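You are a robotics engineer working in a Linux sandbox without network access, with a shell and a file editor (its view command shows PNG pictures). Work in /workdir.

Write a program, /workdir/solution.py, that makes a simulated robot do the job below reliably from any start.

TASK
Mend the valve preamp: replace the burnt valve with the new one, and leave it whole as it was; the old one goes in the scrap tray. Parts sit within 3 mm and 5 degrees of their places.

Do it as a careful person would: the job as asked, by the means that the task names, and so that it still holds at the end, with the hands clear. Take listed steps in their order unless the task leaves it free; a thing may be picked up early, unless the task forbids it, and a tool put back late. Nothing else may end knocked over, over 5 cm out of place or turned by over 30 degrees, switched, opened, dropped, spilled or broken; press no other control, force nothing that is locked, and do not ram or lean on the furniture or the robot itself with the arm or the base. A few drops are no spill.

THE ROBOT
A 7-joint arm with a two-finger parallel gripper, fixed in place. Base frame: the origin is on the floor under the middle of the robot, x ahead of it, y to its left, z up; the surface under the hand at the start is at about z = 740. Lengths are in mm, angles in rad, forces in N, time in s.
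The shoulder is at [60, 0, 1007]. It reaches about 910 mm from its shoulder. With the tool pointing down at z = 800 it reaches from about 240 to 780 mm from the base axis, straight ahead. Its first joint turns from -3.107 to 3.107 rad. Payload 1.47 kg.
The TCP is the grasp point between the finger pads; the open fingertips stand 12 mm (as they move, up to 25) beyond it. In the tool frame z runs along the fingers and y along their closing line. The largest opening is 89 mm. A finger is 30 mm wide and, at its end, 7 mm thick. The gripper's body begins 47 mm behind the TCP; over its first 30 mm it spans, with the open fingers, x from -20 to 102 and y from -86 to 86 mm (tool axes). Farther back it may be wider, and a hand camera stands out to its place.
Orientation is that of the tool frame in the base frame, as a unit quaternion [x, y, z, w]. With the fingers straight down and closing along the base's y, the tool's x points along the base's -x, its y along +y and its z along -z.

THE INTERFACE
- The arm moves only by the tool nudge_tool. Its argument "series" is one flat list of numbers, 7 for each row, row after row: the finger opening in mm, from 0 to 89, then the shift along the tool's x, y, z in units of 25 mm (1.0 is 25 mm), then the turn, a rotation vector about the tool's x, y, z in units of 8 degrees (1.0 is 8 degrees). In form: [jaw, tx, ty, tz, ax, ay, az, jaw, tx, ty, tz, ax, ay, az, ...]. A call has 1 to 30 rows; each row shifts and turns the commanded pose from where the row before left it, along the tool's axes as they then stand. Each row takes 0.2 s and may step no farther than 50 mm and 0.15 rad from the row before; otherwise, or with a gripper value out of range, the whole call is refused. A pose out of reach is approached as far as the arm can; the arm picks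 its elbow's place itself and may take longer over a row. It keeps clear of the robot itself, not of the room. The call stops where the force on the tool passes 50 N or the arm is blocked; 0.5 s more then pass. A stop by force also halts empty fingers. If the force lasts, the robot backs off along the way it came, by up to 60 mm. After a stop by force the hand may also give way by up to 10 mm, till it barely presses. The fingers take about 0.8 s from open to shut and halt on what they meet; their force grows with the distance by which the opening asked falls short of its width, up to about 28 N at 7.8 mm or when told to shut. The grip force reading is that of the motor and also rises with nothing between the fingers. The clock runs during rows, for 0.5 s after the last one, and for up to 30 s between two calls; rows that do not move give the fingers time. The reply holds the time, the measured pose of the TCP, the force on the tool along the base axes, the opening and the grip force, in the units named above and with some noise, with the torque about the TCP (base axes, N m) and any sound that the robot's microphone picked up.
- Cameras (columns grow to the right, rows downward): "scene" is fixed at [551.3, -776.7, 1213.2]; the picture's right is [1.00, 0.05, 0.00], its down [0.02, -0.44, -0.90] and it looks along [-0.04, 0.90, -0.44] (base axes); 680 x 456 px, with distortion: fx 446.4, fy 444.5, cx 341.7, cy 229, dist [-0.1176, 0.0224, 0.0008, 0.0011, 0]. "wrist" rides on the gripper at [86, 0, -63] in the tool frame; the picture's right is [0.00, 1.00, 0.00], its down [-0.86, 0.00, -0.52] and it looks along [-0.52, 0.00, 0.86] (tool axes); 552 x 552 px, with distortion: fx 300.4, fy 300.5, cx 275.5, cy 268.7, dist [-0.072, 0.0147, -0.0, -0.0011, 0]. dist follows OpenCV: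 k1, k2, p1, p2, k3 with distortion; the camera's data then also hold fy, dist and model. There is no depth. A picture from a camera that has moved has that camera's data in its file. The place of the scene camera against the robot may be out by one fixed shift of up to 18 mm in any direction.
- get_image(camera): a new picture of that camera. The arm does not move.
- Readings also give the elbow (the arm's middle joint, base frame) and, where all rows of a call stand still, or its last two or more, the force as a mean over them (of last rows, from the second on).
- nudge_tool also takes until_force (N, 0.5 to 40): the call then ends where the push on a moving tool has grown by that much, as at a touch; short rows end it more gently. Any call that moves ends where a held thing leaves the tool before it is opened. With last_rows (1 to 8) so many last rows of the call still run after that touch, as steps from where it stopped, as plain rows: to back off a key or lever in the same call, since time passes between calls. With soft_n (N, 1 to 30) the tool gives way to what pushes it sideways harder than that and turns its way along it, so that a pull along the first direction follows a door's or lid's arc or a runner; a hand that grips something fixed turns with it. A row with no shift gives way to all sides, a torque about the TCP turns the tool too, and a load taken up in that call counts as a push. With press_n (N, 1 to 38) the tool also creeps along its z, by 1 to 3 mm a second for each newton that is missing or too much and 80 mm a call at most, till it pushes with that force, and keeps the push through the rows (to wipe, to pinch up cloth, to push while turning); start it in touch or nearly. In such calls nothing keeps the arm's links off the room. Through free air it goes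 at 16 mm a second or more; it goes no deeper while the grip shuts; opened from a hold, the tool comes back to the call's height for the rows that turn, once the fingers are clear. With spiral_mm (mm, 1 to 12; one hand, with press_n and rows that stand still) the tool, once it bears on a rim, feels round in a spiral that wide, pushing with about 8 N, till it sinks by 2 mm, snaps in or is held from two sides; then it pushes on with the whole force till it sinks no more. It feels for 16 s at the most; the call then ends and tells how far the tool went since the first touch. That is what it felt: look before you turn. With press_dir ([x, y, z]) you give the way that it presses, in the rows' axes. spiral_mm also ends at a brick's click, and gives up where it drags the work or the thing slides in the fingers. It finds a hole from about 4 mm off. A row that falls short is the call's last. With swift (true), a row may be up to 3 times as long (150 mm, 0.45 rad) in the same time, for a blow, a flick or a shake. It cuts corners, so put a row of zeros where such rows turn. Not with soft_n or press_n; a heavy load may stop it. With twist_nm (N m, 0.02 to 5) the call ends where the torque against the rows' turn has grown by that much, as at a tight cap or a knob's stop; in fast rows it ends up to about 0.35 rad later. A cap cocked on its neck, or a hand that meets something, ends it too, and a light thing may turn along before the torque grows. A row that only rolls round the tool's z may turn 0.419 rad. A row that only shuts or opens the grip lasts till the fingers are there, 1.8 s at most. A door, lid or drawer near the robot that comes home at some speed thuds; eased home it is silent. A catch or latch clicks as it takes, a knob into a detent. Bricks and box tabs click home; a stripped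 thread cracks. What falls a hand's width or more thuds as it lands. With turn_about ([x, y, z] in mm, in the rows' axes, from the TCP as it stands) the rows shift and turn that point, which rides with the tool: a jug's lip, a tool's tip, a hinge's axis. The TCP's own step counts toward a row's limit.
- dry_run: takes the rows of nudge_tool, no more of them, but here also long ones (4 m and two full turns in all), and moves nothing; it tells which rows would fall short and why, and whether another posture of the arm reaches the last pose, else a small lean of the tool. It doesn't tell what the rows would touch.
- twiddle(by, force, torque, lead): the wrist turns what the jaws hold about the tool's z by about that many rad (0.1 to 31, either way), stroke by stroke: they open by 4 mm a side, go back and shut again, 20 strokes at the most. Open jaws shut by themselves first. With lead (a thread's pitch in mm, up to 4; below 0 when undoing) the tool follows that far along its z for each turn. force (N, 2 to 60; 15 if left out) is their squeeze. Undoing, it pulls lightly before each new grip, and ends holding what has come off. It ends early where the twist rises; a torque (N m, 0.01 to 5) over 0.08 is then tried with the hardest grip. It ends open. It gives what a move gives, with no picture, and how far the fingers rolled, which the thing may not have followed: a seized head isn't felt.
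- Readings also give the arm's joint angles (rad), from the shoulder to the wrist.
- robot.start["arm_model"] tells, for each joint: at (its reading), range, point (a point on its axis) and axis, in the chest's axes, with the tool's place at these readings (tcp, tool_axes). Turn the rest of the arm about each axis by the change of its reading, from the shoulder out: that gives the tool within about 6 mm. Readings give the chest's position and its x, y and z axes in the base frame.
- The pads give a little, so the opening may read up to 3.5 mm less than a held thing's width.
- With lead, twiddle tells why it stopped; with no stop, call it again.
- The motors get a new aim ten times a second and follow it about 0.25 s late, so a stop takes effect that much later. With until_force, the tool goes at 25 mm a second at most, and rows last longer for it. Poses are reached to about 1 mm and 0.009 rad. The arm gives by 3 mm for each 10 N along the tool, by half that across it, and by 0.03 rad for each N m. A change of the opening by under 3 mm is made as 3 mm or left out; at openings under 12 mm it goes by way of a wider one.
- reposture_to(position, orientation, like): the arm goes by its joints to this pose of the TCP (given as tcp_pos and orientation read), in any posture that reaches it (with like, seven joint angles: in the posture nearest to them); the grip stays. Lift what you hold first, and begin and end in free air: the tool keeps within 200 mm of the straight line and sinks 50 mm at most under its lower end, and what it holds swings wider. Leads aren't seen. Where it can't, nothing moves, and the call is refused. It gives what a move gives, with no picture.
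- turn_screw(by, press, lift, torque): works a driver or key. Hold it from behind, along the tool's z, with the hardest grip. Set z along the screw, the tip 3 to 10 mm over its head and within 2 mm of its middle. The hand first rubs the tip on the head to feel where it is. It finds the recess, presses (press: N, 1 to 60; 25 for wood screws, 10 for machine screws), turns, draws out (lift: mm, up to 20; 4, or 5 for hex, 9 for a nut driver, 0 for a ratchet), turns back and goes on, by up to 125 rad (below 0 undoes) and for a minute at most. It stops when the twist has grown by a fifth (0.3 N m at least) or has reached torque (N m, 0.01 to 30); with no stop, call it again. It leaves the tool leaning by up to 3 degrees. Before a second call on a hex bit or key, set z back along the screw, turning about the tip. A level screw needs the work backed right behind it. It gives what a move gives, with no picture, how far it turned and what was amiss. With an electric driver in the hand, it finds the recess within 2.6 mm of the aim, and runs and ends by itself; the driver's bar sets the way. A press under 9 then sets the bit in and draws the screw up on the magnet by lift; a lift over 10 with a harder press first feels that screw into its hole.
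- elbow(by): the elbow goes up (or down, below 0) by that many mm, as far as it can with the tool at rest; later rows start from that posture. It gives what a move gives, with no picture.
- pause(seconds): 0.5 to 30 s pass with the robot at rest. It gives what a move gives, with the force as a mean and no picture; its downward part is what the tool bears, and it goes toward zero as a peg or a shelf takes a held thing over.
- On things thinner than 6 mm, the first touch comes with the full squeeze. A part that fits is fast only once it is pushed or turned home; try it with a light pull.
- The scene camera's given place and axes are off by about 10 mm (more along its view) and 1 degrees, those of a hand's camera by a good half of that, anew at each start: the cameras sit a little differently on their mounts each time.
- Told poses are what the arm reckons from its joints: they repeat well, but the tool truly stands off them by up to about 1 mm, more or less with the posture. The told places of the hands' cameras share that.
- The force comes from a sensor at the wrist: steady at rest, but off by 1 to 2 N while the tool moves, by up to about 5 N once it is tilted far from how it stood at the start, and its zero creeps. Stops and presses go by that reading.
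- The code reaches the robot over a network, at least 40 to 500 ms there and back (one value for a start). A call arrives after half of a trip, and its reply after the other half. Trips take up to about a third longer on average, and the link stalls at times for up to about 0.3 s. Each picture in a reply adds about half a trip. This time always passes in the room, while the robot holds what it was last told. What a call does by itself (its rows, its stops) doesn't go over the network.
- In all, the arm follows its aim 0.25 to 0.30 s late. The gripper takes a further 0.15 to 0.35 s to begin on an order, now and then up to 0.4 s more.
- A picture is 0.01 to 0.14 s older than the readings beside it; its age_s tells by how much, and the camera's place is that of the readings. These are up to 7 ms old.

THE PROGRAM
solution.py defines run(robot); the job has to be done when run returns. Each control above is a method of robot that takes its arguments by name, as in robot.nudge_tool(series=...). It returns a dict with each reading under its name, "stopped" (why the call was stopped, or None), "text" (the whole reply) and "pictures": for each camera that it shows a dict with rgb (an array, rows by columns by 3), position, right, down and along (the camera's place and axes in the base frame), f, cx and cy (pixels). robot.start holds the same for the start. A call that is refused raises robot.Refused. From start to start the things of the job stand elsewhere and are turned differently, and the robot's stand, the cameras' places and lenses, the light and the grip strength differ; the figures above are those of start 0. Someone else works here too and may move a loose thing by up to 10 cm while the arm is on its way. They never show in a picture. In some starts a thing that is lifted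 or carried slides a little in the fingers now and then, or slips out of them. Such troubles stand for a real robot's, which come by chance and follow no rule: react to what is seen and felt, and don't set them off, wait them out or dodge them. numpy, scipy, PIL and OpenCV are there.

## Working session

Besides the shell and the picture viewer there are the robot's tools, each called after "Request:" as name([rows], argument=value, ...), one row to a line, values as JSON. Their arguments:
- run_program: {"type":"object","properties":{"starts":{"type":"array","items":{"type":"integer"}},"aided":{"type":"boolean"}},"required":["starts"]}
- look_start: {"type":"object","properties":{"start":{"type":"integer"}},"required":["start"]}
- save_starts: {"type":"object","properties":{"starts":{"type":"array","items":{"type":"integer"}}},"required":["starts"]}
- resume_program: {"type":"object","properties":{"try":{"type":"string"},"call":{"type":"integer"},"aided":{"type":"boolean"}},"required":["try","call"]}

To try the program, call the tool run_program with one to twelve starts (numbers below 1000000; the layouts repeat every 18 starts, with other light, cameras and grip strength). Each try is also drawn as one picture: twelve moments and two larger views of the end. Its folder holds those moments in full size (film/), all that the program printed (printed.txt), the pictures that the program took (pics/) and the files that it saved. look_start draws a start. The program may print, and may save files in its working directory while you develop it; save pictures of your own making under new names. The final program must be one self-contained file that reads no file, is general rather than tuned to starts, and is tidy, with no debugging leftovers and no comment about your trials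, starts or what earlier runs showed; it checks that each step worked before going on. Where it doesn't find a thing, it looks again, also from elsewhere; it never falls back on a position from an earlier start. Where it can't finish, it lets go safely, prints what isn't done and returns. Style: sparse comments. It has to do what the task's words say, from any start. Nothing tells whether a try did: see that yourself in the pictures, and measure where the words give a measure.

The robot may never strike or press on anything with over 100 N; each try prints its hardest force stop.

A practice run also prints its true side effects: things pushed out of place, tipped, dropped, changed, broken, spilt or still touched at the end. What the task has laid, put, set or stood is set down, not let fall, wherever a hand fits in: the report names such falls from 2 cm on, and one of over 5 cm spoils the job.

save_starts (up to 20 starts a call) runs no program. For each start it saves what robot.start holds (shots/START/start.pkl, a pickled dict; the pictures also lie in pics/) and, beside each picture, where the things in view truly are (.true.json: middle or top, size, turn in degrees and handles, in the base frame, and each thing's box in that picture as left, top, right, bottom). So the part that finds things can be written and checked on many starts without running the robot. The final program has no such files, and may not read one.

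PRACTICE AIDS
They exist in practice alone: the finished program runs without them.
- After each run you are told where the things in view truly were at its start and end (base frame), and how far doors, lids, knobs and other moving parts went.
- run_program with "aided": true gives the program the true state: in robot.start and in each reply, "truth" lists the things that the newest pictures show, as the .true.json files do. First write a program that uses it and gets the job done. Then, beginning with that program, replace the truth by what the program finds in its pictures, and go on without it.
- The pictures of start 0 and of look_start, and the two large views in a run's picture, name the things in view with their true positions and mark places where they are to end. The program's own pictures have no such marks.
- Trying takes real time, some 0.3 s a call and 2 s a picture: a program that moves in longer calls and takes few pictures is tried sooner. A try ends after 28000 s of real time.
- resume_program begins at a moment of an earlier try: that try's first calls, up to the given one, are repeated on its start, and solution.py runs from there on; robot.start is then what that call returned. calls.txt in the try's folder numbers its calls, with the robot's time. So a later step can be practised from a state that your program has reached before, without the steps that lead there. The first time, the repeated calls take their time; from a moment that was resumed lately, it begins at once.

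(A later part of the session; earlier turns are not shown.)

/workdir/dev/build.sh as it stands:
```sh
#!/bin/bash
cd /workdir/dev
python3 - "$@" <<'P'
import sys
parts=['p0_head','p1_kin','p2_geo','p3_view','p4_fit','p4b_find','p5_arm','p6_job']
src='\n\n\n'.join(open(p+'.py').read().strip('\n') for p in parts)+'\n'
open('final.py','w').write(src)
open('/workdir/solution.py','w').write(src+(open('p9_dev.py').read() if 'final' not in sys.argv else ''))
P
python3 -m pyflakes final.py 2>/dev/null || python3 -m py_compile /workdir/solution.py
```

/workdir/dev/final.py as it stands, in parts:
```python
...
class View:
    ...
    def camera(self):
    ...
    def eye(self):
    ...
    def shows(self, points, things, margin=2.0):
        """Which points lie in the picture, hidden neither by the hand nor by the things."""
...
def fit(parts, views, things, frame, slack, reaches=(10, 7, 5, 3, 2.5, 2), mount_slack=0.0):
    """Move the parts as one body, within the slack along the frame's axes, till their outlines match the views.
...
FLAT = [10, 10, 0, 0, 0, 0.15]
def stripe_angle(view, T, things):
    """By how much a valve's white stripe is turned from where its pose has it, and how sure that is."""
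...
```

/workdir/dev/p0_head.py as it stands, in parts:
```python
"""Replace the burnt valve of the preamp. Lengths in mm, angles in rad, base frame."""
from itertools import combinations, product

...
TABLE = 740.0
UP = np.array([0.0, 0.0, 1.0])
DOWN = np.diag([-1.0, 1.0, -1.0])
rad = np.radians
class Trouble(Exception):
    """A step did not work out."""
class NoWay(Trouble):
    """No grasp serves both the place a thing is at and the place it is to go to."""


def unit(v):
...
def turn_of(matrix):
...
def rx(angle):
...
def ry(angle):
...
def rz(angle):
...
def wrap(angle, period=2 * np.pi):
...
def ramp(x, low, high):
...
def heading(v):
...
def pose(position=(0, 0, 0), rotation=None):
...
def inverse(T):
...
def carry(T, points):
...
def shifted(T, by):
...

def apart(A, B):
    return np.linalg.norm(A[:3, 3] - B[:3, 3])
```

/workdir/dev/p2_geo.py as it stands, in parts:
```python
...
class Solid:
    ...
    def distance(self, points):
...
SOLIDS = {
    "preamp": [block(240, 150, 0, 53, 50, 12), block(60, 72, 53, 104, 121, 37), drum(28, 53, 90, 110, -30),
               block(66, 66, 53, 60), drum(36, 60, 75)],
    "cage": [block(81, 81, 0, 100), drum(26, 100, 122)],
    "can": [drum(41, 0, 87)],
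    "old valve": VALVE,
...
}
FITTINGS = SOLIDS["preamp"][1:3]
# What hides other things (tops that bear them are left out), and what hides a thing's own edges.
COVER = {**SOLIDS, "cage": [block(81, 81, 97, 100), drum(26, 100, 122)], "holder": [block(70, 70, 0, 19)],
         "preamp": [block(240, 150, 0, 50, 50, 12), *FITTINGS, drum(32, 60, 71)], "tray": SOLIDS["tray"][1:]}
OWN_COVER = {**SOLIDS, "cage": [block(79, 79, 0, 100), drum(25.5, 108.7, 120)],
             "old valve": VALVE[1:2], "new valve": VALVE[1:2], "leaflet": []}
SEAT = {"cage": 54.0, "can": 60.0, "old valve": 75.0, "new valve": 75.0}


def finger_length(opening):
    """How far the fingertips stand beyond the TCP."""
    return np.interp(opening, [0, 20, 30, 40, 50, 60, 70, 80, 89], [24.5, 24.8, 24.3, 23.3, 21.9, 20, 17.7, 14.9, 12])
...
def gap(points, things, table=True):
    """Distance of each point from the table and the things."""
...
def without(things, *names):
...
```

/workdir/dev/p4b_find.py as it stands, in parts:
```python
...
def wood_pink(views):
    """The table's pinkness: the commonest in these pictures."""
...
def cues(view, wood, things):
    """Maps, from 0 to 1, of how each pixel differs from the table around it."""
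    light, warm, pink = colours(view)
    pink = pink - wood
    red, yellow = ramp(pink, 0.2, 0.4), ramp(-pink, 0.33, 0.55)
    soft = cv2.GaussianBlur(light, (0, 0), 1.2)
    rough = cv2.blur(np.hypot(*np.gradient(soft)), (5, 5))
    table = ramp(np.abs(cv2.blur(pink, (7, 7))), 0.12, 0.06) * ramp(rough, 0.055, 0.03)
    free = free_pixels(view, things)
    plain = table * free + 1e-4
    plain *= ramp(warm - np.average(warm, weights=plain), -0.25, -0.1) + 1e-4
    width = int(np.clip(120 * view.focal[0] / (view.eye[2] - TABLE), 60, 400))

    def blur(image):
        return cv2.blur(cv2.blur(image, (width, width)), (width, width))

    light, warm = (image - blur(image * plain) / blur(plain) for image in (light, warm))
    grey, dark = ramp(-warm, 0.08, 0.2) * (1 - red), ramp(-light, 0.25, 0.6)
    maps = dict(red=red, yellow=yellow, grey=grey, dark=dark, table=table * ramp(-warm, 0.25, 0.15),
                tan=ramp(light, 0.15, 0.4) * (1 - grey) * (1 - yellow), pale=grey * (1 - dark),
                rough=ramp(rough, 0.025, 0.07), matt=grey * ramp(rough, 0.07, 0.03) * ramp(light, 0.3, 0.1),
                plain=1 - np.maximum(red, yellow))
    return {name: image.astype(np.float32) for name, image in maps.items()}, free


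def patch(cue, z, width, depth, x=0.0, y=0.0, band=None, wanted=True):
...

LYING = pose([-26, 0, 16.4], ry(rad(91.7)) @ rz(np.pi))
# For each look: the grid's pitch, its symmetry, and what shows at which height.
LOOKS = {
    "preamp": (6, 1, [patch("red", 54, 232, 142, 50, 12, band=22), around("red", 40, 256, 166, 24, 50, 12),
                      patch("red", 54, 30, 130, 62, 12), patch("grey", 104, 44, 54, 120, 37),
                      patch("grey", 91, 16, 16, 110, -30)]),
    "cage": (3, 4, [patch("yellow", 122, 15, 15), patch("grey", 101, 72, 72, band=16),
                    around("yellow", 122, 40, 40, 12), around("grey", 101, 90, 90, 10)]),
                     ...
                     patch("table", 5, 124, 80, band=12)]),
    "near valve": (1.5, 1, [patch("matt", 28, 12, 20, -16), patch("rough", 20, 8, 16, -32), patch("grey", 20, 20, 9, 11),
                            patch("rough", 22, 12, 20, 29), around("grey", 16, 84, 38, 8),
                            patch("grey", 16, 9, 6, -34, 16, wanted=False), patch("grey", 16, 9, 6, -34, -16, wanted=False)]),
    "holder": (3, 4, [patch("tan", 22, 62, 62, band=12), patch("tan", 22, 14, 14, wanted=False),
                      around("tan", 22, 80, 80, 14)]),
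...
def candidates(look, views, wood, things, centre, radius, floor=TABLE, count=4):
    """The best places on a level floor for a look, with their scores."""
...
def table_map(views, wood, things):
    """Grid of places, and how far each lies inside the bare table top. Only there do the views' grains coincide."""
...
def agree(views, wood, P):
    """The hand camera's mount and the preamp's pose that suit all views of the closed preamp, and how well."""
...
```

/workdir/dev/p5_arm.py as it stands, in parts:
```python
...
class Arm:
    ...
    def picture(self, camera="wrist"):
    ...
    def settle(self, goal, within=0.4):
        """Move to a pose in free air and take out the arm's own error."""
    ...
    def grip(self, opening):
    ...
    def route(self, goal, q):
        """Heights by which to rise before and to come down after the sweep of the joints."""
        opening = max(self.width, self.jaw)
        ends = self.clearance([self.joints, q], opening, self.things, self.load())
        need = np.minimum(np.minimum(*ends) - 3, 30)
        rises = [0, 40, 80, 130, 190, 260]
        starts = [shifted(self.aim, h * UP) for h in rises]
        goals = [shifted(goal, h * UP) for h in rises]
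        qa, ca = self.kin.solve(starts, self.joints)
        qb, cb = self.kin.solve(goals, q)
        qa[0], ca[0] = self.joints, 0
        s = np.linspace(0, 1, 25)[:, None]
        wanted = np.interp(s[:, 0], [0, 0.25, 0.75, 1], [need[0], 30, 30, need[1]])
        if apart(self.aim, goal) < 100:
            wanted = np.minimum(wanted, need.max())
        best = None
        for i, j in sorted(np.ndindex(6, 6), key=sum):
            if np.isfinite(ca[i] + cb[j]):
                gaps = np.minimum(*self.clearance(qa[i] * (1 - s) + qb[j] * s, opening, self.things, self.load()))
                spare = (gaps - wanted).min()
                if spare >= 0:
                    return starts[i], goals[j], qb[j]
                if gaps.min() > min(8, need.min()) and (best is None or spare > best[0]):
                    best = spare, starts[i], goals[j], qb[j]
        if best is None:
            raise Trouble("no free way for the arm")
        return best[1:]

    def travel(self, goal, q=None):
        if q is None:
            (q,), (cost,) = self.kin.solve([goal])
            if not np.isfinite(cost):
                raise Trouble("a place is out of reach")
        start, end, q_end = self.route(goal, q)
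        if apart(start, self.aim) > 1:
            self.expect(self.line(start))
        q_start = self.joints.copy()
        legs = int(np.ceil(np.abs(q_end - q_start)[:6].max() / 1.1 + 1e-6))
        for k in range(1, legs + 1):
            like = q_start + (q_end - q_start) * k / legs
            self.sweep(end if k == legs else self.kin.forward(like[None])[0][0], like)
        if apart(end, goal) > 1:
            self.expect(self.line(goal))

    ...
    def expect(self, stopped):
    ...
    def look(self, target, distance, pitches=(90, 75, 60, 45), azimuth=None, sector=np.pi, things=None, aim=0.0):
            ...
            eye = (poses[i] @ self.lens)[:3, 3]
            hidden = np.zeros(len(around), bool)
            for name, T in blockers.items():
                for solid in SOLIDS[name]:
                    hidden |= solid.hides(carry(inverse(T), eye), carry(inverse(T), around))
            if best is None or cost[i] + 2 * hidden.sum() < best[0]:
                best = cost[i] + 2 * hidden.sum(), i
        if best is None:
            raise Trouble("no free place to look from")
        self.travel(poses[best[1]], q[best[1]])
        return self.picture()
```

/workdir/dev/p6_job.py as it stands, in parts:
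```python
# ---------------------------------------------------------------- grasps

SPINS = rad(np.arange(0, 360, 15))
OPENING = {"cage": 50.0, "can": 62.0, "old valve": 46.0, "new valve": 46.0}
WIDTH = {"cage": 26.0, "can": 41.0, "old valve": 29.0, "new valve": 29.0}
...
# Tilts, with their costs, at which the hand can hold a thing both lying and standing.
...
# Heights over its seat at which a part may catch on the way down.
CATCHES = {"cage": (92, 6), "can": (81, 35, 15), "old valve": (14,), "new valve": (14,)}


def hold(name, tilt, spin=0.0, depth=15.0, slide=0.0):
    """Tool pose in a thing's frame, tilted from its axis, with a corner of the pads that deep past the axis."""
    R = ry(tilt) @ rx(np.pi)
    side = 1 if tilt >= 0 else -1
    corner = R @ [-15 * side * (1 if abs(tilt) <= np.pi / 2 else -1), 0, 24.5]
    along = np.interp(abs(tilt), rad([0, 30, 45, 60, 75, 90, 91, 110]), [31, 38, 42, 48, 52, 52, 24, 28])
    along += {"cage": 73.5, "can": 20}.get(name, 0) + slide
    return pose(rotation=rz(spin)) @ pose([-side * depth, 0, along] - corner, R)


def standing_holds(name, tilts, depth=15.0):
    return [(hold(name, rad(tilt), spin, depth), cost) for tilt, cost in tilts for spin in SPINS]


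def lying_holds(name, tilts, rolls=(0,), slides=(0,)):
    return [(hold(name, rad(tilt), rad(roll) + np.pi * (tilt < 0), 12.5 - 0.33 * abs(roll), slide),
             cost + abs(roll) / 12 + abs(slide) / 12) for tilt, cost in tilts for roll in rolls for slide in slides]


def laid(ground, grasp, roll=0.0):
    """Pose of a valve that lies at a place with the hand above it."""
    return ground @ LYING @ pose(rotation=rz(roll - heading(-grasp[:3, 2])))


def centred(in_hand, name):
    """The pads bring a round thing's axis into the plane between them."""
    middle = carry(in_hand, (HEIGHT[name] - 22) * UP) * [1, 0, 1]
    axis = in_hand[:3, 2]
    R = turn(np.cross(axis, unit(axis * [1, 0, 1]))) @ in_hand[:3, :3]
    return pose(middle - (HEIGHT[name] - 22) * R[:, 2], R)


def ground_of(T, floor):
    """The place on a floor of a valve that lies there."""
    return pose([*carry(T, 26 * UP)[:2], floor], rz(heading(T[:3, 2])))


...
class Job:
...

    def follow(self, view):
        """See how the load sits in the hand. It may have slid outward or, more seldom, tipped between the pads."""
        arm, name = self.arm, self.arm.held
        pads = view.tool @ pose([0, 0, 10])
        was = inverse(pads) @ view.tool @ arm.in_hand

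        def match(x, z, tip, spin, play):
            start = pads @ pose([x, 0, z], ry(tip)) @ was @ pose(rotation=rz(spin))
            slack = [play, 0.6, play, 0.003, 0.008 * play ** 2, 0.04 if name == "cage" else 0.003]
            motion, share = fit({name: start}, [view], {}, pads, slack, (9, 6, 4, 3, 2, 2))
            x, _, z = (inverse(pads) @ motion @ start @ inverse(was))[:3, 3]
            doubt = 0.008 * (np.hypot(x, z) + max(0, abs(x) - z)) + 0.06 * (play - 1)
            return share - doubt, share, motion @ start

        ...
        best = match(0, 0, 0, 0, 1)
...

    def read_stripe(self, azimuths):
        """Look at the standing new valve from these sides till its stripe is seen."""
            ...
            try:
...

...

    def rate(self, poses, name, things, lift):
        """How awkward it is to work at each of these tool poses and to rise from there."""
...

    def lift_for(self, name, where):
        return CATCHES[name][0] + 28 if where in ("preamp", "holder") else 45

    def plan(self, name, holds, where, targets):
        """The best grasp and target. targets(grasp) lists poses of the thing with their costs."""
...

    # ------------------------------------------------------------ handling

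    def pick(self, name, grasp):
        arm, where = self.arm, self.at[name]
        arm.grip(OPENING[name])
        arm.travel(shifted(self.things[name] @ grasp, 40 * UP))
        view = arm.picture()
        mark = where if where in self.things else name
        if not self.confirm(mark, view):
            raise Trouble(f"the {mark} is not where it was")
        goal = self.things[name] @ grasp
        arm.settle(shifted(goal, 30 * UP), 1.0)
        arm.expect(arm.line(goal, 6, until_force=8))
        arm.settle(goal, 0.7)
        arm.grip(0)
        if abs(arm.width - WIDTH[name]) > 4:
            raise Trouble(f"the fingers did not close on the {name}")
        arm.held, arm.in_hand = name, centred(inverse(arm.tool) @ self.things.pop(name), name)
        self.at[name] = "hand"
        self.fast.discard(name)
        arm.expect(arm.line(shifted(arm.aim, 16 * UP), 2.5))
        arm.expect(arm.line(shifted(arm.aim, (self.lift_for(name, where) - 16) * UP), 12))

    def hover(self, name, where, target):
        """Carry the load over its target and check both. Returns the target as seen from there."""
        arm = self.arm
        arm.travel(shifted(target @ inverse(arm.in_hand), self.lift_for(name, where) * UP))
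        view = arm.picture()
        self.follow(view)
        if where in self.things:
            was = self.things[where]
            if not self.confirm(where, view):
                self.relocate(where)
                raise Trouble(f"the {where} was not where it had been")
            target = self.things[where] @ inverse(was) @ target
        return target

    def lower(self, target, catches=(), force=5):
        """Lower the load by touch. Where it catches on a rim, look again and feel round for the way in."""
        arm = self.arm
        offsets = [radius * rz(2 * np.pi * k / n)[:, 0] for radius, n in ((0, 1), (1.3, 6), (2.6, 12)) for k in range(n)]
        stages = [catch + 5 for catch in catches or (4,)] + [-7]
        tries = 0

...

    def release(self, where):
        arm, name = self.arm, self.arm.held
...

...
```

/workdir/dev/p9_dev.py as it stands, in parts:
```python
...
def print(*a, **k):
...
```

```bash
cd /workdir; cp dev/p6_job.py dev/old_p6.txt; python3 - <<'E'
s=open('dev/p6_job.py').read()
def between(a,b): return s[s.index(a):s.index(b)]
follow=between('    def follow(self, view):','    def read_stripe')
rate=between('    def rate(self','    def lift_for')
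plan=between('    def plan(self','    # ------------------------------------------------------------ handling')
lower=between('    def lower(self','    def release')
centred=between('def centred','def ground_of')
new='''# ---------------------------------------------------------------- grasps

SPINS = rad(np.arange(0, 360, 15))
OPENING = {"cage": 50.0, "can": 62.0, "old valve": 46.0, "new valve": 46.0}
# Tilts of the hand from a thing's axis, with their costs. Held aslant, it can both lie and stand.
STEEP = [(0, 0), (12, 0.7), (24, 1.3), (36, 2), (46, 2.6), (-12, 2.5)]
ASLANT = [(45, 0), (35, 0.8), (52, 0.5), (62, 1), (72, 1.6)]
ACROSS = [(90, 0), (-90, 0), (70, 0.2), (-70, 0.2), (110, 0.5), (-110, 0.5), (50, 0.3), (130, 0.8)]
# Heights over its seat at which a part may catch on the way down.
CATCHES = {"cage": (92, 6), "can": (81, 35, 15), "old valve": (14,), "new valve": (14,)}


def hold(name, tilt, spin, depth=15.0, slide=0.0):
    """Tool pose in a thing's frame, tilted from its axis, with a corner of the pads that deep past the axis."""
    R = ry(tilt) @ rx(np.pi)
    side, steep = (1 if tilt >= 0 else -1), abs(tilt) <= np.pi / 2
    corner = R @ [-15 * side * (1 if steep else -1), 0, 24.5]
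    rise = max(30 * np.sin(abs(tilt)), 0 if name == "cage" else 9) if steep else 5
    along = {"cage": 104.5, "can": 42}.get(name, 22) + rise + slide
    return pose(rotation=rz(spin)) @ pose([-side * depth, 0, along] - corner, R)


def standing_holds(name, tilts, depth=15.0):
    return [(hold(name, rad(tilt), spin, depth), cost) for tilt, cost in tilts for spin in SPINS]


def lying_holds(name, tilts, rolls=(0, 12, -12), slides=(0,)):
    return [(hold(name, rad(tilt), rad(roll) + np.pi * (tilt < 0), 12.5 - 0.33 * abs(roll), slide),
             cost + abs(roll) / 12 + abs(slide) / 12) for tilt, cost in tilts for roll in rolls for slide in slides]


def laid(ground, grasp, roll=0.0):
    """Pose of a valve that lies at a place with the hand above it."""
    return ground @ LYING @ pose(rotation=rz(roll - heading(-grasp[:3, 2])))


'''+centred+'''# ---------------------------------------------------------------- keeping track of things

class Watcher:
    """Knows where the things are, and looks for them when it does not."""

    def __init__(self, robot):
        self.arm = Arm(robot)
        self.things = self.arm.things
        self.at = {"cage": "preamp", "can": "preamp", "old valve": "preamp", "new valve": "table"}
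        self.fast = {"cage", "can", "old valve"}
        self.stripe_known = False
        self.wood = 0.0
        self.table = None

    def bearing(self, place):
        return heading(place - self.arm.kin.shoulder)

    def seat(self, name):
        return shifted(self.things["preamp"], SEAT[name] * UP)

    def middle(self, name):
        return carry(self.things[name], (HEIGHT[name] / 2 - 8 * ("valve" in name)) * UP)

    def upright(self, name):
        return name in self.things and self.things[name][2, 2] > 0.8

    def move_with(self, name, T):
        """Note a thing's new place, and that of what rests on it."""
        motion = T @ inverse(self.things[name])
        for other in self.things:
            if other == name or self.at.get(other) == name:
                self.things[other] = motion @ self.things[other]

    def scenery(self, name):
        """What may hide a thing, the load of the hand included."""
        things = without(self.things, name)
        if self.arm.held not in (None, name):
            things[self.arm.held] = self.arm.tool @ self.arm.in_hand
        return things

    def floor_at(self, place):
        """What bears a thing at a place, and the height of its top."""
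        for name, top in FLOORS.items():
            if SOLIDS[name][0].distance(carry(inverse(self.things[name]), [*place[:2], TABLE + 2])) < 0:
                return name, TABLE + top
        return "table", TABLE

    def look_down(self, azimuth, reach):
        target = [*(self.arm.kin.shoulder + reach * rz(azimuth)[:, 0])[:2], TABLE]
        return self.arm.look(target, 470, (90, 78), azimuth + np.pi, 0.3)

    def look_over(self, azimuths):
        return [self.look_down(a, 600 if k % 2 else 510) for k, a in enumerate(azimuths) if abs(a) < 2]

    def look_round(self, place, distance, things):
        views = [self.arm.look(place, distance, (80, 68, 56), things=things)]
        first = heading(views[0].camera[:3, 2])
        for offset in (2.1, -2.1):
            with suppress(NoWay):
                views.append(self.arm.look(place, distance, (62, 74, 50), first + offset, 1.0, things, 1.0))
        return views

    def survey(self, offset):
        """Find all the things, the table's edges and the true place of the hand camera."""
        arm, front = self.arm, np.array([300.0, 0.0])
        self.things.clear()
        scene = arm.picture("scene")
        (_, guess), = candidates("preamp", [scene], wood_pink([scene]), {}, front, 750, count=1)
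        views = self.look_over(offset + (self.bearing(guess[:3, 3]) + np.linspace(-1.35, 1.35, 7) if not offset
                                         else np.linspace(-1.8, 1.8, 9)))
        self.wood = wood_pink(views)
        for _, P in candidates("preamp", views, self.wood, {}, front, 700):
            if candidates("cage", views, self.wood, {}, P[:2, 3], 25, TABLE + SEAT["cage"])[0][0] > 0.7:
                break
        else:
            raise Trouble("the preamp is not in sight")
        self.things["preamp"] = P
        self.things.update({name: self.seat(name) for name in self.fast})
        near_views = self.calibrate(views, offset)
        for name, least in (("leaflet", 0.35), ("tray", 0.7), ("holder", 0.75)):
            self.things[name] = self.find_fixture(name, least, views)
        self.table = table_map(views + near_views, self.wood, self.things)
        self.hunt("new valve", views)

    def calibrate(self, far_views, offset):
        arm, P = self.arm, self.things["preamp"]
        views = []
        for spin in (2.1, 0, -2.1):
            arm.travel(pose(P[:3, 3] + 240 * UP, rz(self.bearing(P[:3, 3]) + np.pi + spin + offset) @ DOWN))
            views.append(arm.picture())
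        share, arm.mount, P = agree(far_views + views, self.wood, P)
        self.move_with("preamp", P)
        if share < 0.7:
            raise Trouble("the views of the preamp do not agree")
        return views

    def search(self, name, views, centre, radius):
        """The likeliest place on the table for a thing: the score of its colours, the share of its outline, its pose."""
        hiding = without(self.scenery(name), *(other for other, where in self.at.items() if where == name))
        found = []
        for score, T in candidates(name, views, self.wood, hiding, centre, radius):
            motion, share = fit({name: T}, views, self.scenery(name), T, FLAT)
            found.append((score, share, motion @ T))
        return max(found, key=lambda f: f[0] ** 2 * (0.3 + f[1]))

    def find_fixture(self, name, least, views):
        centre = self.things["preamp"][:3, 3]
        for offset in (None, 0.3, -0.3, 0.9, -0.9):
            if offset:
                views.append(self.look_down(self.bearing(centre) + offset, 720))
            score, share, T = self.search(name, views, centre[:2], 750)
            if score > 0.55 and share > least:
                return T
        raise Trouble(f"the {name} is not in sight")

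    def relocate(self, name):
        """Look for the preamp, the holder or the tray near where it was."""
        was = self.things[name]
        others = without(self.things, name, *(other for other, where in self.at.items() if where == name))
        azimuth, sector = None, np.pi
        for extra in (0, 60, 120):
            view = self.arm.look(was[:3, 3] + FLOORS[name] * UP, (380 if name == "preamp" else 290) + extra,
                                 azimuth=azimuth, sector=sector, things=others)
            score, share, T = self.search(name, [view], was[:2, 3], 130 + extra)
            if score > 0.55 and share > 0.55:
                self.move_with(name, turned_like(T, was, LOOKS[name][1]))
                return
            azimuth, sector = heading(view.camera[:3, 2]) + np.pi, 2.0
        raise Trouble(f"the {name} is not in sight")

    def likely_rests(self, name, views, centre, radius):
        """Poses in which the colours of the views let a loose thing rest."""
        starts = [self.seat(name)] + [shifted(self.things["holder"], FLOORS["holder"] * UP)] * ("valve" in name)
        for where in ("table", "preamp", "tray"):
            hiding = without(self.scenery(name), where)
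            if where == "preamp":
                hiding["fittings"] = self.things[where]
            if where == "table" or np.linalg.norm(self.things[where][:2, 3] - centre) < radius + 150:
                for look, rest in RESTS[name]:
                    found = candidates(look, views, self.wood, hiding, centre, radius, TABLE + FLOORS.get(where, 0), 6)
                    starts += [ground @ pose(rotation=rz(spin)) @ rest for _, ground in found for spin in (0, np.pi)
                               if self.floor_at(ground[:3, 3])[0] == where]
        return starts

    def all_rests(self, name, centre):
        """Resting poses on a grid."""
        line = np.arange(-98, 99, 14)
        places = [centre + step for step in product(line, line) if np.hypot(*step) < 100]
        return [pose([*place, self.floor_at(place)[1]], rz(spin)) @ rest for place in places for _, rest in RESTS[name]
                for spin in (SPINS[::2] if rest[2, 2] < 0.5 else SPINS[:6:2] if name == "cage" else (0,))]

    def best_rest(self, name, views, starts):
        """The pose, from near one of the starts, whose outline the views show best."""
        around = self.scenery(name)
        skin = np.vstack([solid.skin(15) for solid in SOLIDS[name]])

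        def match(T, views, reaches):
            frame = pose(carry(T, HEIGHT[name] / 2 * UP))
            motion, share = fit({name: T}, views, around, frame, [8, 8, 2.5, 0.04, 0.04, 0.15], reaches)
            hidden = np.mean([view.shows(carry(motion @ T, skin), around).mean() for view in views]) < 0.3
            return share * (not hidden), motion @ T

        if len(starts) > 80:
            starts = [T for _, T in sorted((match(T, views[:1], (11, 6, 3)) for T in starts), key=lambda m: -m[0])[:80]]
        return max((match(T, views, (12, 9, 6, 4, 3, 2, 2)) for T in starts), key=lambda m: m[0])

    def inspect(self, name, place, distance=240, thorough=False):
        """Look from three sides for a loose thing near a place. False if it is not there."""
        views = self.look_round([*place[:2], self.floor_at(place)[1] + 20], distance, without(self.things, name))
        share, T = self.best_rest(name, views, self.likely_rests(name, views, place[:2], 0.65 * distance))
        if share < 0.62 and thorough:
            share, T = self.best_rest(name, views, [T] + self.all_rests(name, place[:2]))
        if share < 0.55:
            return False
        if T[2, 2] > 0.8 and name in self.things:
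            T = turned_like(T, self.things[name], 4 if name == "cage" else 360)
        self.things[name] = T
        self.at[name] = self.floor_at(self.middle(name))[0]
        return True

    def hunt(self, name, views=None):
        """Look all over the table for a loose thing."""
        centre = self.things["preamp"][:3, 3]
        for offset in (0, 0.22):
            views = views or self.look_over(self.bearing(centre) + offset + np.linspace(-1.35, 1.35, 7))
            found = [f for look, _ in RESTS[name] for f in candidates(look, views, self.wood, self.scenery(name), centre[:2], 750)]
            tried = []
            for _, ground in sorted(found, key=lambda f: -f[0]):
                if len(tried) < 4 and all(apart(ground, T) > 80 for T in tried):
                    tried.append(ground)
                    with suppress(NoWay):
                        if self.inspect(name, ground[:3, 3]):
                            return
            views = None
        raise Trouble(f"the {name} is not in sight")

    def locate(self, name):
        """Look afresh for a thing and for what bears it."""
        if self.at[name] in self.things:
            self.relocate(self.at[name])
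        if name not in self.fast:
            self.stripe_known = False
            if not self.inspect(name, self.middle(name), 240 if "valve" in name else 300, thorough=True):
                self.hunt(name)

    def confirm(self, name, view):
        """Refine the place of a thing in a near view. False if it is not there."""
        T = self.things[name]
        parts, frame = {name: T}, pose(self.middle(name)) if name in HEIGHT else T
        if name == "preamp":
            inside = [other for other, where in self.at.items() if where == "preamp"]
            parts.update({} if "cage" in inside else {"plate": T} if inside else {"plate": T, "socket": T})
            parts.update({other: self.things[other] for other in ("cage", "can") if other in self.fast})
            if "cage" in parts:
                parts.pop("can", None)
        motion, share = fit(parts, [view], self.scenery(name), frame, [3, 3, 0.7, 0, 0, 0.04], (12, 8, 5, 3, 2.5, 2))
        if share < 0.45 or apart(motion @ frame, frame) > 8:
            return False
        self.move_with(name, motion @ T)
        return True

'''+follow+'''    def read_stripe(self):
        """Look at the standing new valve from several sides till its stripe is seen."""
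        name = "new valve"
        for azimuth in (0, 1.2, -1.2, 2.4, -2.4):
            T = self.things[name]
            try:
                view = self.arm.look(T[:3, 3] + 22 * UP, 150, (48, 58, 38), heading(T[:3, 1]) + azimuth, 0.55,
                                     without(self.things, name), 1.5)
            except NoWay:
                continue
            if not (self.confirm(self.at[name], view) and self.confirm(name, view)):
                raise Trouble("the new valve is not where it was")
            angle, contrast = stripe_angle(view, self.things[name], self.scenery(name))
            if contrast > 0.45:
                self.things[name] = self.things[name] @ pose(rotation=rz(angle))
                self.stripe_known = True
                return


# ---------------------------------------------------------------- moving things

class Handler(Watcher):
    """Plans grasps, and takes things from place to place."""

    def spots(self, room, name, count=8):
        """Bare places on the table within easy reach, away from the things and from the ways to them."""
        shoulder, P = self.arm.kin.shoulder, self.things["preamp"]
        points, inside = self.table
        grid = points[..., :2]
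        clear = gap(points + 15 * UP, without(self.things, name), table=False)
        reach = np.linalg.norm(grid - shoulder[:2], axis=2)
        cost = (np.linalg.norm(grid - P[:2, 3], axis=2) / 300 + ramp(clear, room + 110, room) * 2
                + ramp(inside, room + 80, room - 10) * 1.5 + np.maximum(0, reach - 560) / 45 + ramp(reach, 380, 280) * 3)
        for place in (self.things["holder"][:2, 3], self.things["tray"][:2, 3]):
            cost += 2.5 * ramp(np.linalg.norm(place - grid - 90 * unit(place - shoulder[:2]), axis=2), 260, 120)
        cost[(inside < room - 10) | (clear < room + 10)] = np.inf
        found = []
        while len(found) < count and np.isfinite(cost.min()):
            k = np.unravel_index(cost.argmin(), cost.shape)
            found.append((points[k], cost[k]))
            cost[np.linalg.norm(grid - grid[k], axis=2) < 60] = np.inf
        if not found:
            raise NoWay(f"there is no room for the {name}")
        return found

'''+rate+'''    def lift_for(self, name, where):
        return CATCHES[name][0] + 28 if where in ("preamp", "holder") else 45

'''+plan+'''    def pick(self, name, grasp):
        arm, where = self.arm, self.at[name]
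        arm.grip(OPENING[name])
        arm.travel(shifted(self.things[name] @ grasp, 40 * UP))
        mark = where if where in self.things else name
        if not self.confirm(mark, arm.picture()):
            was = self.things[name]
            self.locate(name)
            if np.abs(carry(was, 50 * np.eye(3)) - carry(self.things[name], 50 * np.eye(3))).max() > 5:
                raise Trouble(f"the {name} was not where it had been")
            arm.travel(shifted(self.things[name] @ grasp, 40 * UP))
        goal = self.things[name] @ grasp
        arm.settle(shifted(goal, 30 * UP), 1.0)
        arm.expect(arm.line(goal, 6, until_force=8))
        arm.settle(goal, 0.7)
        arm.grip(0)
        if abs(arm.width - WIDTH[name]) > 4:
            raise Trouble(f"the fingers did not close on the {name}")
        arm.held, arm.in_hand = name, centred(inverse(arm.tool) @ self.things.pop(name), name)
        self.at[name] = "hand"
        self.fast.discard(name)
        arm.expect(arm.line(shifted(arm.aim, 16 * UP), 2.5))
        arm.expect(arm.line(shifted(arm.aim, (self.lift_for(name, where) - 16) * UP), 12))

    def hover(self, name, where, target):
        """Carry the load over its target and check both. Returns the target as seen from there."""
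        arm, was = self.arm, self.things.get(where)
        above = shifted(target @ inverse(arm.in_hand), self.lift_for(name, where) * UP)
        arm.travel(above)
        view = arm.picture()
        self.follow(view)
        if was is None:
            return target
        if not self.confirm(where, view):
            self.relocate(where)
            if apart(was, self.things[where]) > 5:
                raise Trouble(f"the {where} was not where it had been")
            arm.travel(above)
        return self.things[where] @ inverse(was) @ target

'''+lower+'''    def release(self, where, T):
        """Let go of the load, which now rests in a pose, and see that it stays."""
        arm, name = self.arm, self.arm.held
        self.things[name], self.at[name] = T, where
        self.stripe_known = False
        arm.held = None
        arm.grip(OPENING[name])
        arm.expect(arm.line(shifted(arm.aim, 60 * UP), 15))
        if not self.confirm(name, arm.picture()):
            self.locate(name)

    def transfer(self, name, holds, where, targets):
        grasp, target = self.plan(name, holds, where, targets)
        if self.arm.held != name:
            self.pick(name, grasp)
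            _, target = self.plan(name, None, where, targets)
        target = self.hover(name, where, target)
        self.arm.sounds = ""
        self.lower(target, CATCHES[name] if where in ("preamp", "holder") else (), 7 if where == "preamp" else 4)
        self.release(where, target)


# ---------------------------------------------------------------- the job

class Job(Handler):
    def park(self, name):
        """Stand the cage or the can on the table."""
        spots = self.spots(70 if name == "cage" else 45, name)
        R, standing = self.things["preamp"][:3, :3], self.upright(name)
        holds = standing_holds(name, STEEP[:3]) if standing else lying_holds(name, ASLANT[:4])
        spins = (0, 0.8, -0.8) if standing else wrap(SPINS[::2])
        self.transfer(name, holds, "table", lambda G: [
            (pose(place, rz(spin) @ R), cost + 0.3 * abs(spin)) for place, cost in spots for spin in spins])

    def scrap(self, name):
        holds = standing_holds(name, ASLANT, 11) if self.upright(name) else lying_holds(name, ASLANT + ACROSS)
        self.transfer(name, holds, "tray", lambda G: [
            (laid(self.things["tray"] @ pose(FLOORS["tray"] * UP, rz(spin)), G, roll), abs(np.sin(spin)) + 6 * abs(roll))
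            for spin in SPINS for roll in (0, 0.17, -0.17)])

    def in_holder(self, spin):
        return pose(self.things["holder"][:3, 3] + FLOORS["holder"] * UP, rz(spin))

    def stand_up(self, name):
        """Stand the new valve in the holder, where the hand can take it from above."""
        outward = self.bearing(self.things["holder"][:3, 3])
        stands = [(self.in_holder(spin), 0.8 * np.sin(spin - outward)) for spin in SPINS]
        holds = standing_holds(name, STEEP) if self.upright(name) else lying_holds(name, ASLANT)
        try:
            self.transfer(name, holds, "holder", lambda G: stands)
        except NoWay:
            holds = lying_holds(name, ASLANT, (0,))
            costs = self.rate([T @ G for G, _ in holds for T, _ in stands], name, without(self.things, name), 45)
            self.lay_handy(name, [(G, cost + extra) for (G, extra), cost in zip(holds, costs.reshape(len(holds), -1).min(1))])

    def lay_handy(self, name, later):
        """Lay a valve on the table where the hand can take it by one of the later holds."""
        grounds = [(pose(place, rz(spin)), cost) for place, cost in self.spots(55, name) for spin in SPINS[::3]]
        costs = self.rate([ground @ LYING @ G for ground, _ in grounds for G, _ in later], name, without(self.things, name), 45)
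        costs = (costs.reshape(len(grounds), -1) + [cost for _, cost in later]).min(1) + [cost for _, cost in grounds]
        best = [k for k in np.argsort(costs)[:16] if np.isfinite(costs[k])]
        self.transfer(name, lying_holds(name, ACROSS, (0, 10, -10, 20, -20), (0, -20)), "table", lambda G: [
            (laid(grounds[k][0], G, roll), costs[k] + abs(roll)) for k in best for roll in (0, heading(-G[:3, 2]))])

    def find_stripe(self, name):
        """Read the new valve's stripe. If it faces where the hand cannot look, turn the valve in the holder."""
        self.read_stripe()
        if not self.stripe_known:
            now = heading(self.things[name][:3, 0])
            self.transfer(name, standing_holds(name, STEEP), "holder", lambda G: [
                (self.in_holder(now + spin), 3 - spin) for spin in (0.7, 1.1, 1.5, 2, 2.5)])

    def put_in(self, name):
        self.transfer(name, standing_holds(name, STEEP), "preamp", lambda G: [(self.seat(name), 0)])

    def seated(self, name):
        """Whether a part stands on its seat, the right way round."""
        if self.at[name] != "preamp":
            return False
        off = inverse(self.seat(name)) @ self.things[name]
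        return (np.hypot(*off[:2, 3]) < 4 and off[2, 3] < 4.5
                and abs(heading(off[:3, 0])) < rad(2.5 if "valve" in name else 8) and off[2, 2] > np.cos(rad(4)))

    def push_home(self, name):
        """Push on top of a seated part with the fingertips till it snaps in. If it does not, put it in anew."""
        arm = self.arm
        opening = 20.0 if name == "can" else 0.0
        top = self.seat(name)[:3, 3] + (HEIGHT[name] + finger_length(opening)) * UP
        poses = np.array([pose(top, rz(spin) @ DOWN) for spin in SPINS])
        swing = [np.linalg.norm(turn_of(T[:3, :3].T @ arm.aim[:3, :3])) for T in poses]
        goal = poses[np.argmin(self.rate(poses, name, without(self.things, name), 40) + swing)]
        arm.travel(shifted(goal, 25 * UP))
        arm.grip(opening)
        arm.settle(shifted(goal, 8 * UP), 0.7)
        for force in (3, 22, 26, 30):
            if force > 3 and "snap" in arm.sounds:
                break
            arm.line(shifted(arm.aim, -22 * UP), 2 if force == 3 else 1, until_force=force)
        arm.line(shifted(arm.aim, 8 * UP), 3)
        arm.line(shifted(arm.aim, 35 * UP), 15)
        if "snap" in arm.sounds:
            self.fast.add(name)
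            self.things[name] = self.seat(name)
        else:
            self.put_in(name)

    def next_step(self):
        """The step that is due, and the thing that it deals with."""
        at, new = self.at, "new valve"
        new_stands = self.upright(new) and at[new] in ("holder", "preamp")
        if at["old valve"] != "tray":
            if not new_stands:
                return self.stand_up, new
            for name in ("cage", "can"):
                if at[name] != "table":
                    return self.park, name
            return self.scrap, "old valve"
        for name in (new, "can", "cage"):
            if name in self.fast:
                continue
            if name == new and not self.stripe_known:
                return (self.find_stripe if new_stands else self.stand_up), name
            if at[name] != "hand" and not self.upright(name):
                return self.park, name
            return (self.push_home if self.seated(name) else self.put_in), name
        return None, None

    def set_aside(self, name):
        """Put the load down in a safe place."""
        self.stripe_known = False
        if name == "new valve":
            self.stand_up(name)
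        elif name == "old valve":
            self.lay_handy(name, lying_holds(name, ASLANT, (0,)))
        else:
            self.park(name)

    def recover(self, name, again):
        """Get the hand clear and take stock. A load that gives trouble again is put down, to be taken anew."""
        arm = self.arm
        if arm.held and arm.width < WIDTH[name] - 6:
            self.things[name] = arm.tool @ arm.in_hand
            self.at[name] = self.floor_at(self.middle(name))[0]
            arm.held = None
        if not arm.held:
            arm.grip(OPENING[name])
        arm.line(shifted(arm.aim, 60 * UP), 10, until_force=15)
        if not arm.held:
            self.locate(name)
        elif again:
            self.set_aside(name)

    def work(self):
        for offset in (0, 0.2, -0.2):
            try:
                self.survey(offset)
                break
            except Trouble:
                self.arm.line(shifted(self.arm.aim, max(0, TABLE + 330 - self.arm.aim[2, 3]) * UP))
        else:
            raise Trouble("not all of the things were found")
        troubles, in_a_row, name = 0, 0, None
        for _ in range(MOST_STEPS):
            try:
                if in_a_row:
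                    self.recover(name, in_a_row > 1)
                step, name = self.next_step()
                if step is None:
                    return
                step(name)
                in_a_row = 0
            except Trouble:
                troubles, in_a_row = troubles + 1, in_a_row + 1
                if troubles > MOST_TROUBLES:
                    raise
        raise Trouble("too many steps were needed")

    def withdraw(self):
        """Leave the hand empty and clear of the work."""
        arm = self.arm
        if arm.held:
            with suppress(Trouble):
                self.set_aside(arm.held)
        if arm.held:
            arm.line(pose([*arm.aim[:2, 3], TABLE], arm.aim[:3, :3]), 4, until_force=4)
            arm.grip(OPENING[arm.held])
        arm.line(shifted(arm.aim, 80 * UP), 20, until_force=15)

    def undone(self):
        left = [] if self.at["old valve"] == "tray" else ["the burnt valve is not in the scrap tray"]
        return left + [f"the {name} is not in its place" for name in ("new valve", "can", "cage") if name not in self.fast]


def run(robot):
    job = Job(robot)
    try:
        job.work()
    except (Trouble, robot.Refused) as trouble:
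        print(f"Not done: {'; '.join(job.undone())} ({trouble}).")
    job.withdraw()
'''
new=new.replace('''# Heights over its seat at which''','''MOST_STEPS, MOST_TROUBLES = 50, 14
# Heights over its seat at which''')
open('dev/p6_job.py','w').write(new)

def edit(p,*pairs):
    t=open(p).read()
    for a,b in pairs:
        assert t.count(a)==1,(p,a); t=t.replace(a,b)
    open(p,'w').write(t)
edit('dev/p0_head.py',('from itertools','from contextlib import suppress\nfrom itertools'),
 ('"""No grasp serves both the place a thing is at and the place it is to go to."""','"""The hand cannot get to where a step needs it."""'),
 ('def apart(A, B):','''def turned_like(T, other, symmetry):
    """Of the poses that look like T, the one that is turned least from the other."""
    spin, period = heading(other[:3, 0]) - heading(T[:3, 0]), 2 * np.pi / symmetry
    return T @ pose(rotation=rz(spin - wrap(spin, period)))


def apart(A, B):'''))
edit('dev/p2_geo.py',('''FITTINGS = SOLIDS["preamp"][1:3]\n''','''SOLIDS["fittings"] = SOLIDS["preamp"][1:3]\n'''),('*FITTINGS','*SOLIDS["fittings"]'),
 ('''"new valve": 75.0}\n''','''"new valve": 75.0}
HEIGHT = {"cage": 122.0, "can": 87.0, "old valve": 68.0, "new valve": 68.0}
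WIDTH = {"cage": 26.0, "can": 41.0, "old valve": 29.0, "new valve": 29.0}
FLOORS = {"preamp": 55.0, "holder": 23.0, "tray": 4.0}
'''))
t=open('dev/p4b_find.py').read()
a=t.index('    "near valve"'); b=t.index('    "holder": (3')
t=t[:a]+'''    "lying can": (3, 2, [patch("grey", 38, 76, 14), patch("table", 20, 80, 34, wanted=False), around("grey", 20, 100, 56, 12)]),
    "lying cage": (4, 1, [patch("yellow", 46, 10, 18, 65), patch("grey", 60, 90, 70), around("grey", 40, 160, 130, 12)]),
'''+t[b:]
t=t.replace(', matt=grey * ramp(rough, 0.07, 0.03) * ramp(light, 0.3, 0.1),\n                plain',', plain')
t=t.replace('''LYING = pose([-26, 0, 16.4], ry(rad(91.7)) @ rz(np.pi))
''','''LYING = pose([-26, 0, 16.4], ry(rad(91.7)) @ rz(np.pi))
# The ways in which a loose thing can rest: its look, and its pose against the place on the floor.
RESTS = {"cage": [("cage", pose()), ("lying cage", pose([-50, 0, 40.5], ry(np.pi / 2) @ rz(np.pi)))],
         "can": [("can", pose()), ("lying can", pose([-43.5, 0, 20.5], ry(np.pi / 2) @ rz(np.pi)))],
         "old valve": [("valve", LYING)], "new valve": [("valve", LYING)]}
''')
open('dev/p4b_find.py','w').write(t)
edit('dev/p5_arm.py',('raise Trouble("no free way for the arm")','raise NoWay("no free way for the arm")'),('raise Trouble("a place is out of reach")','raise NoWay("a place is out of reach")'),('raise Trouble("no free place to look from")','raise NoWay("no free place to look from")'))
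E
dev/build.sh
```

```text
(no output)
```

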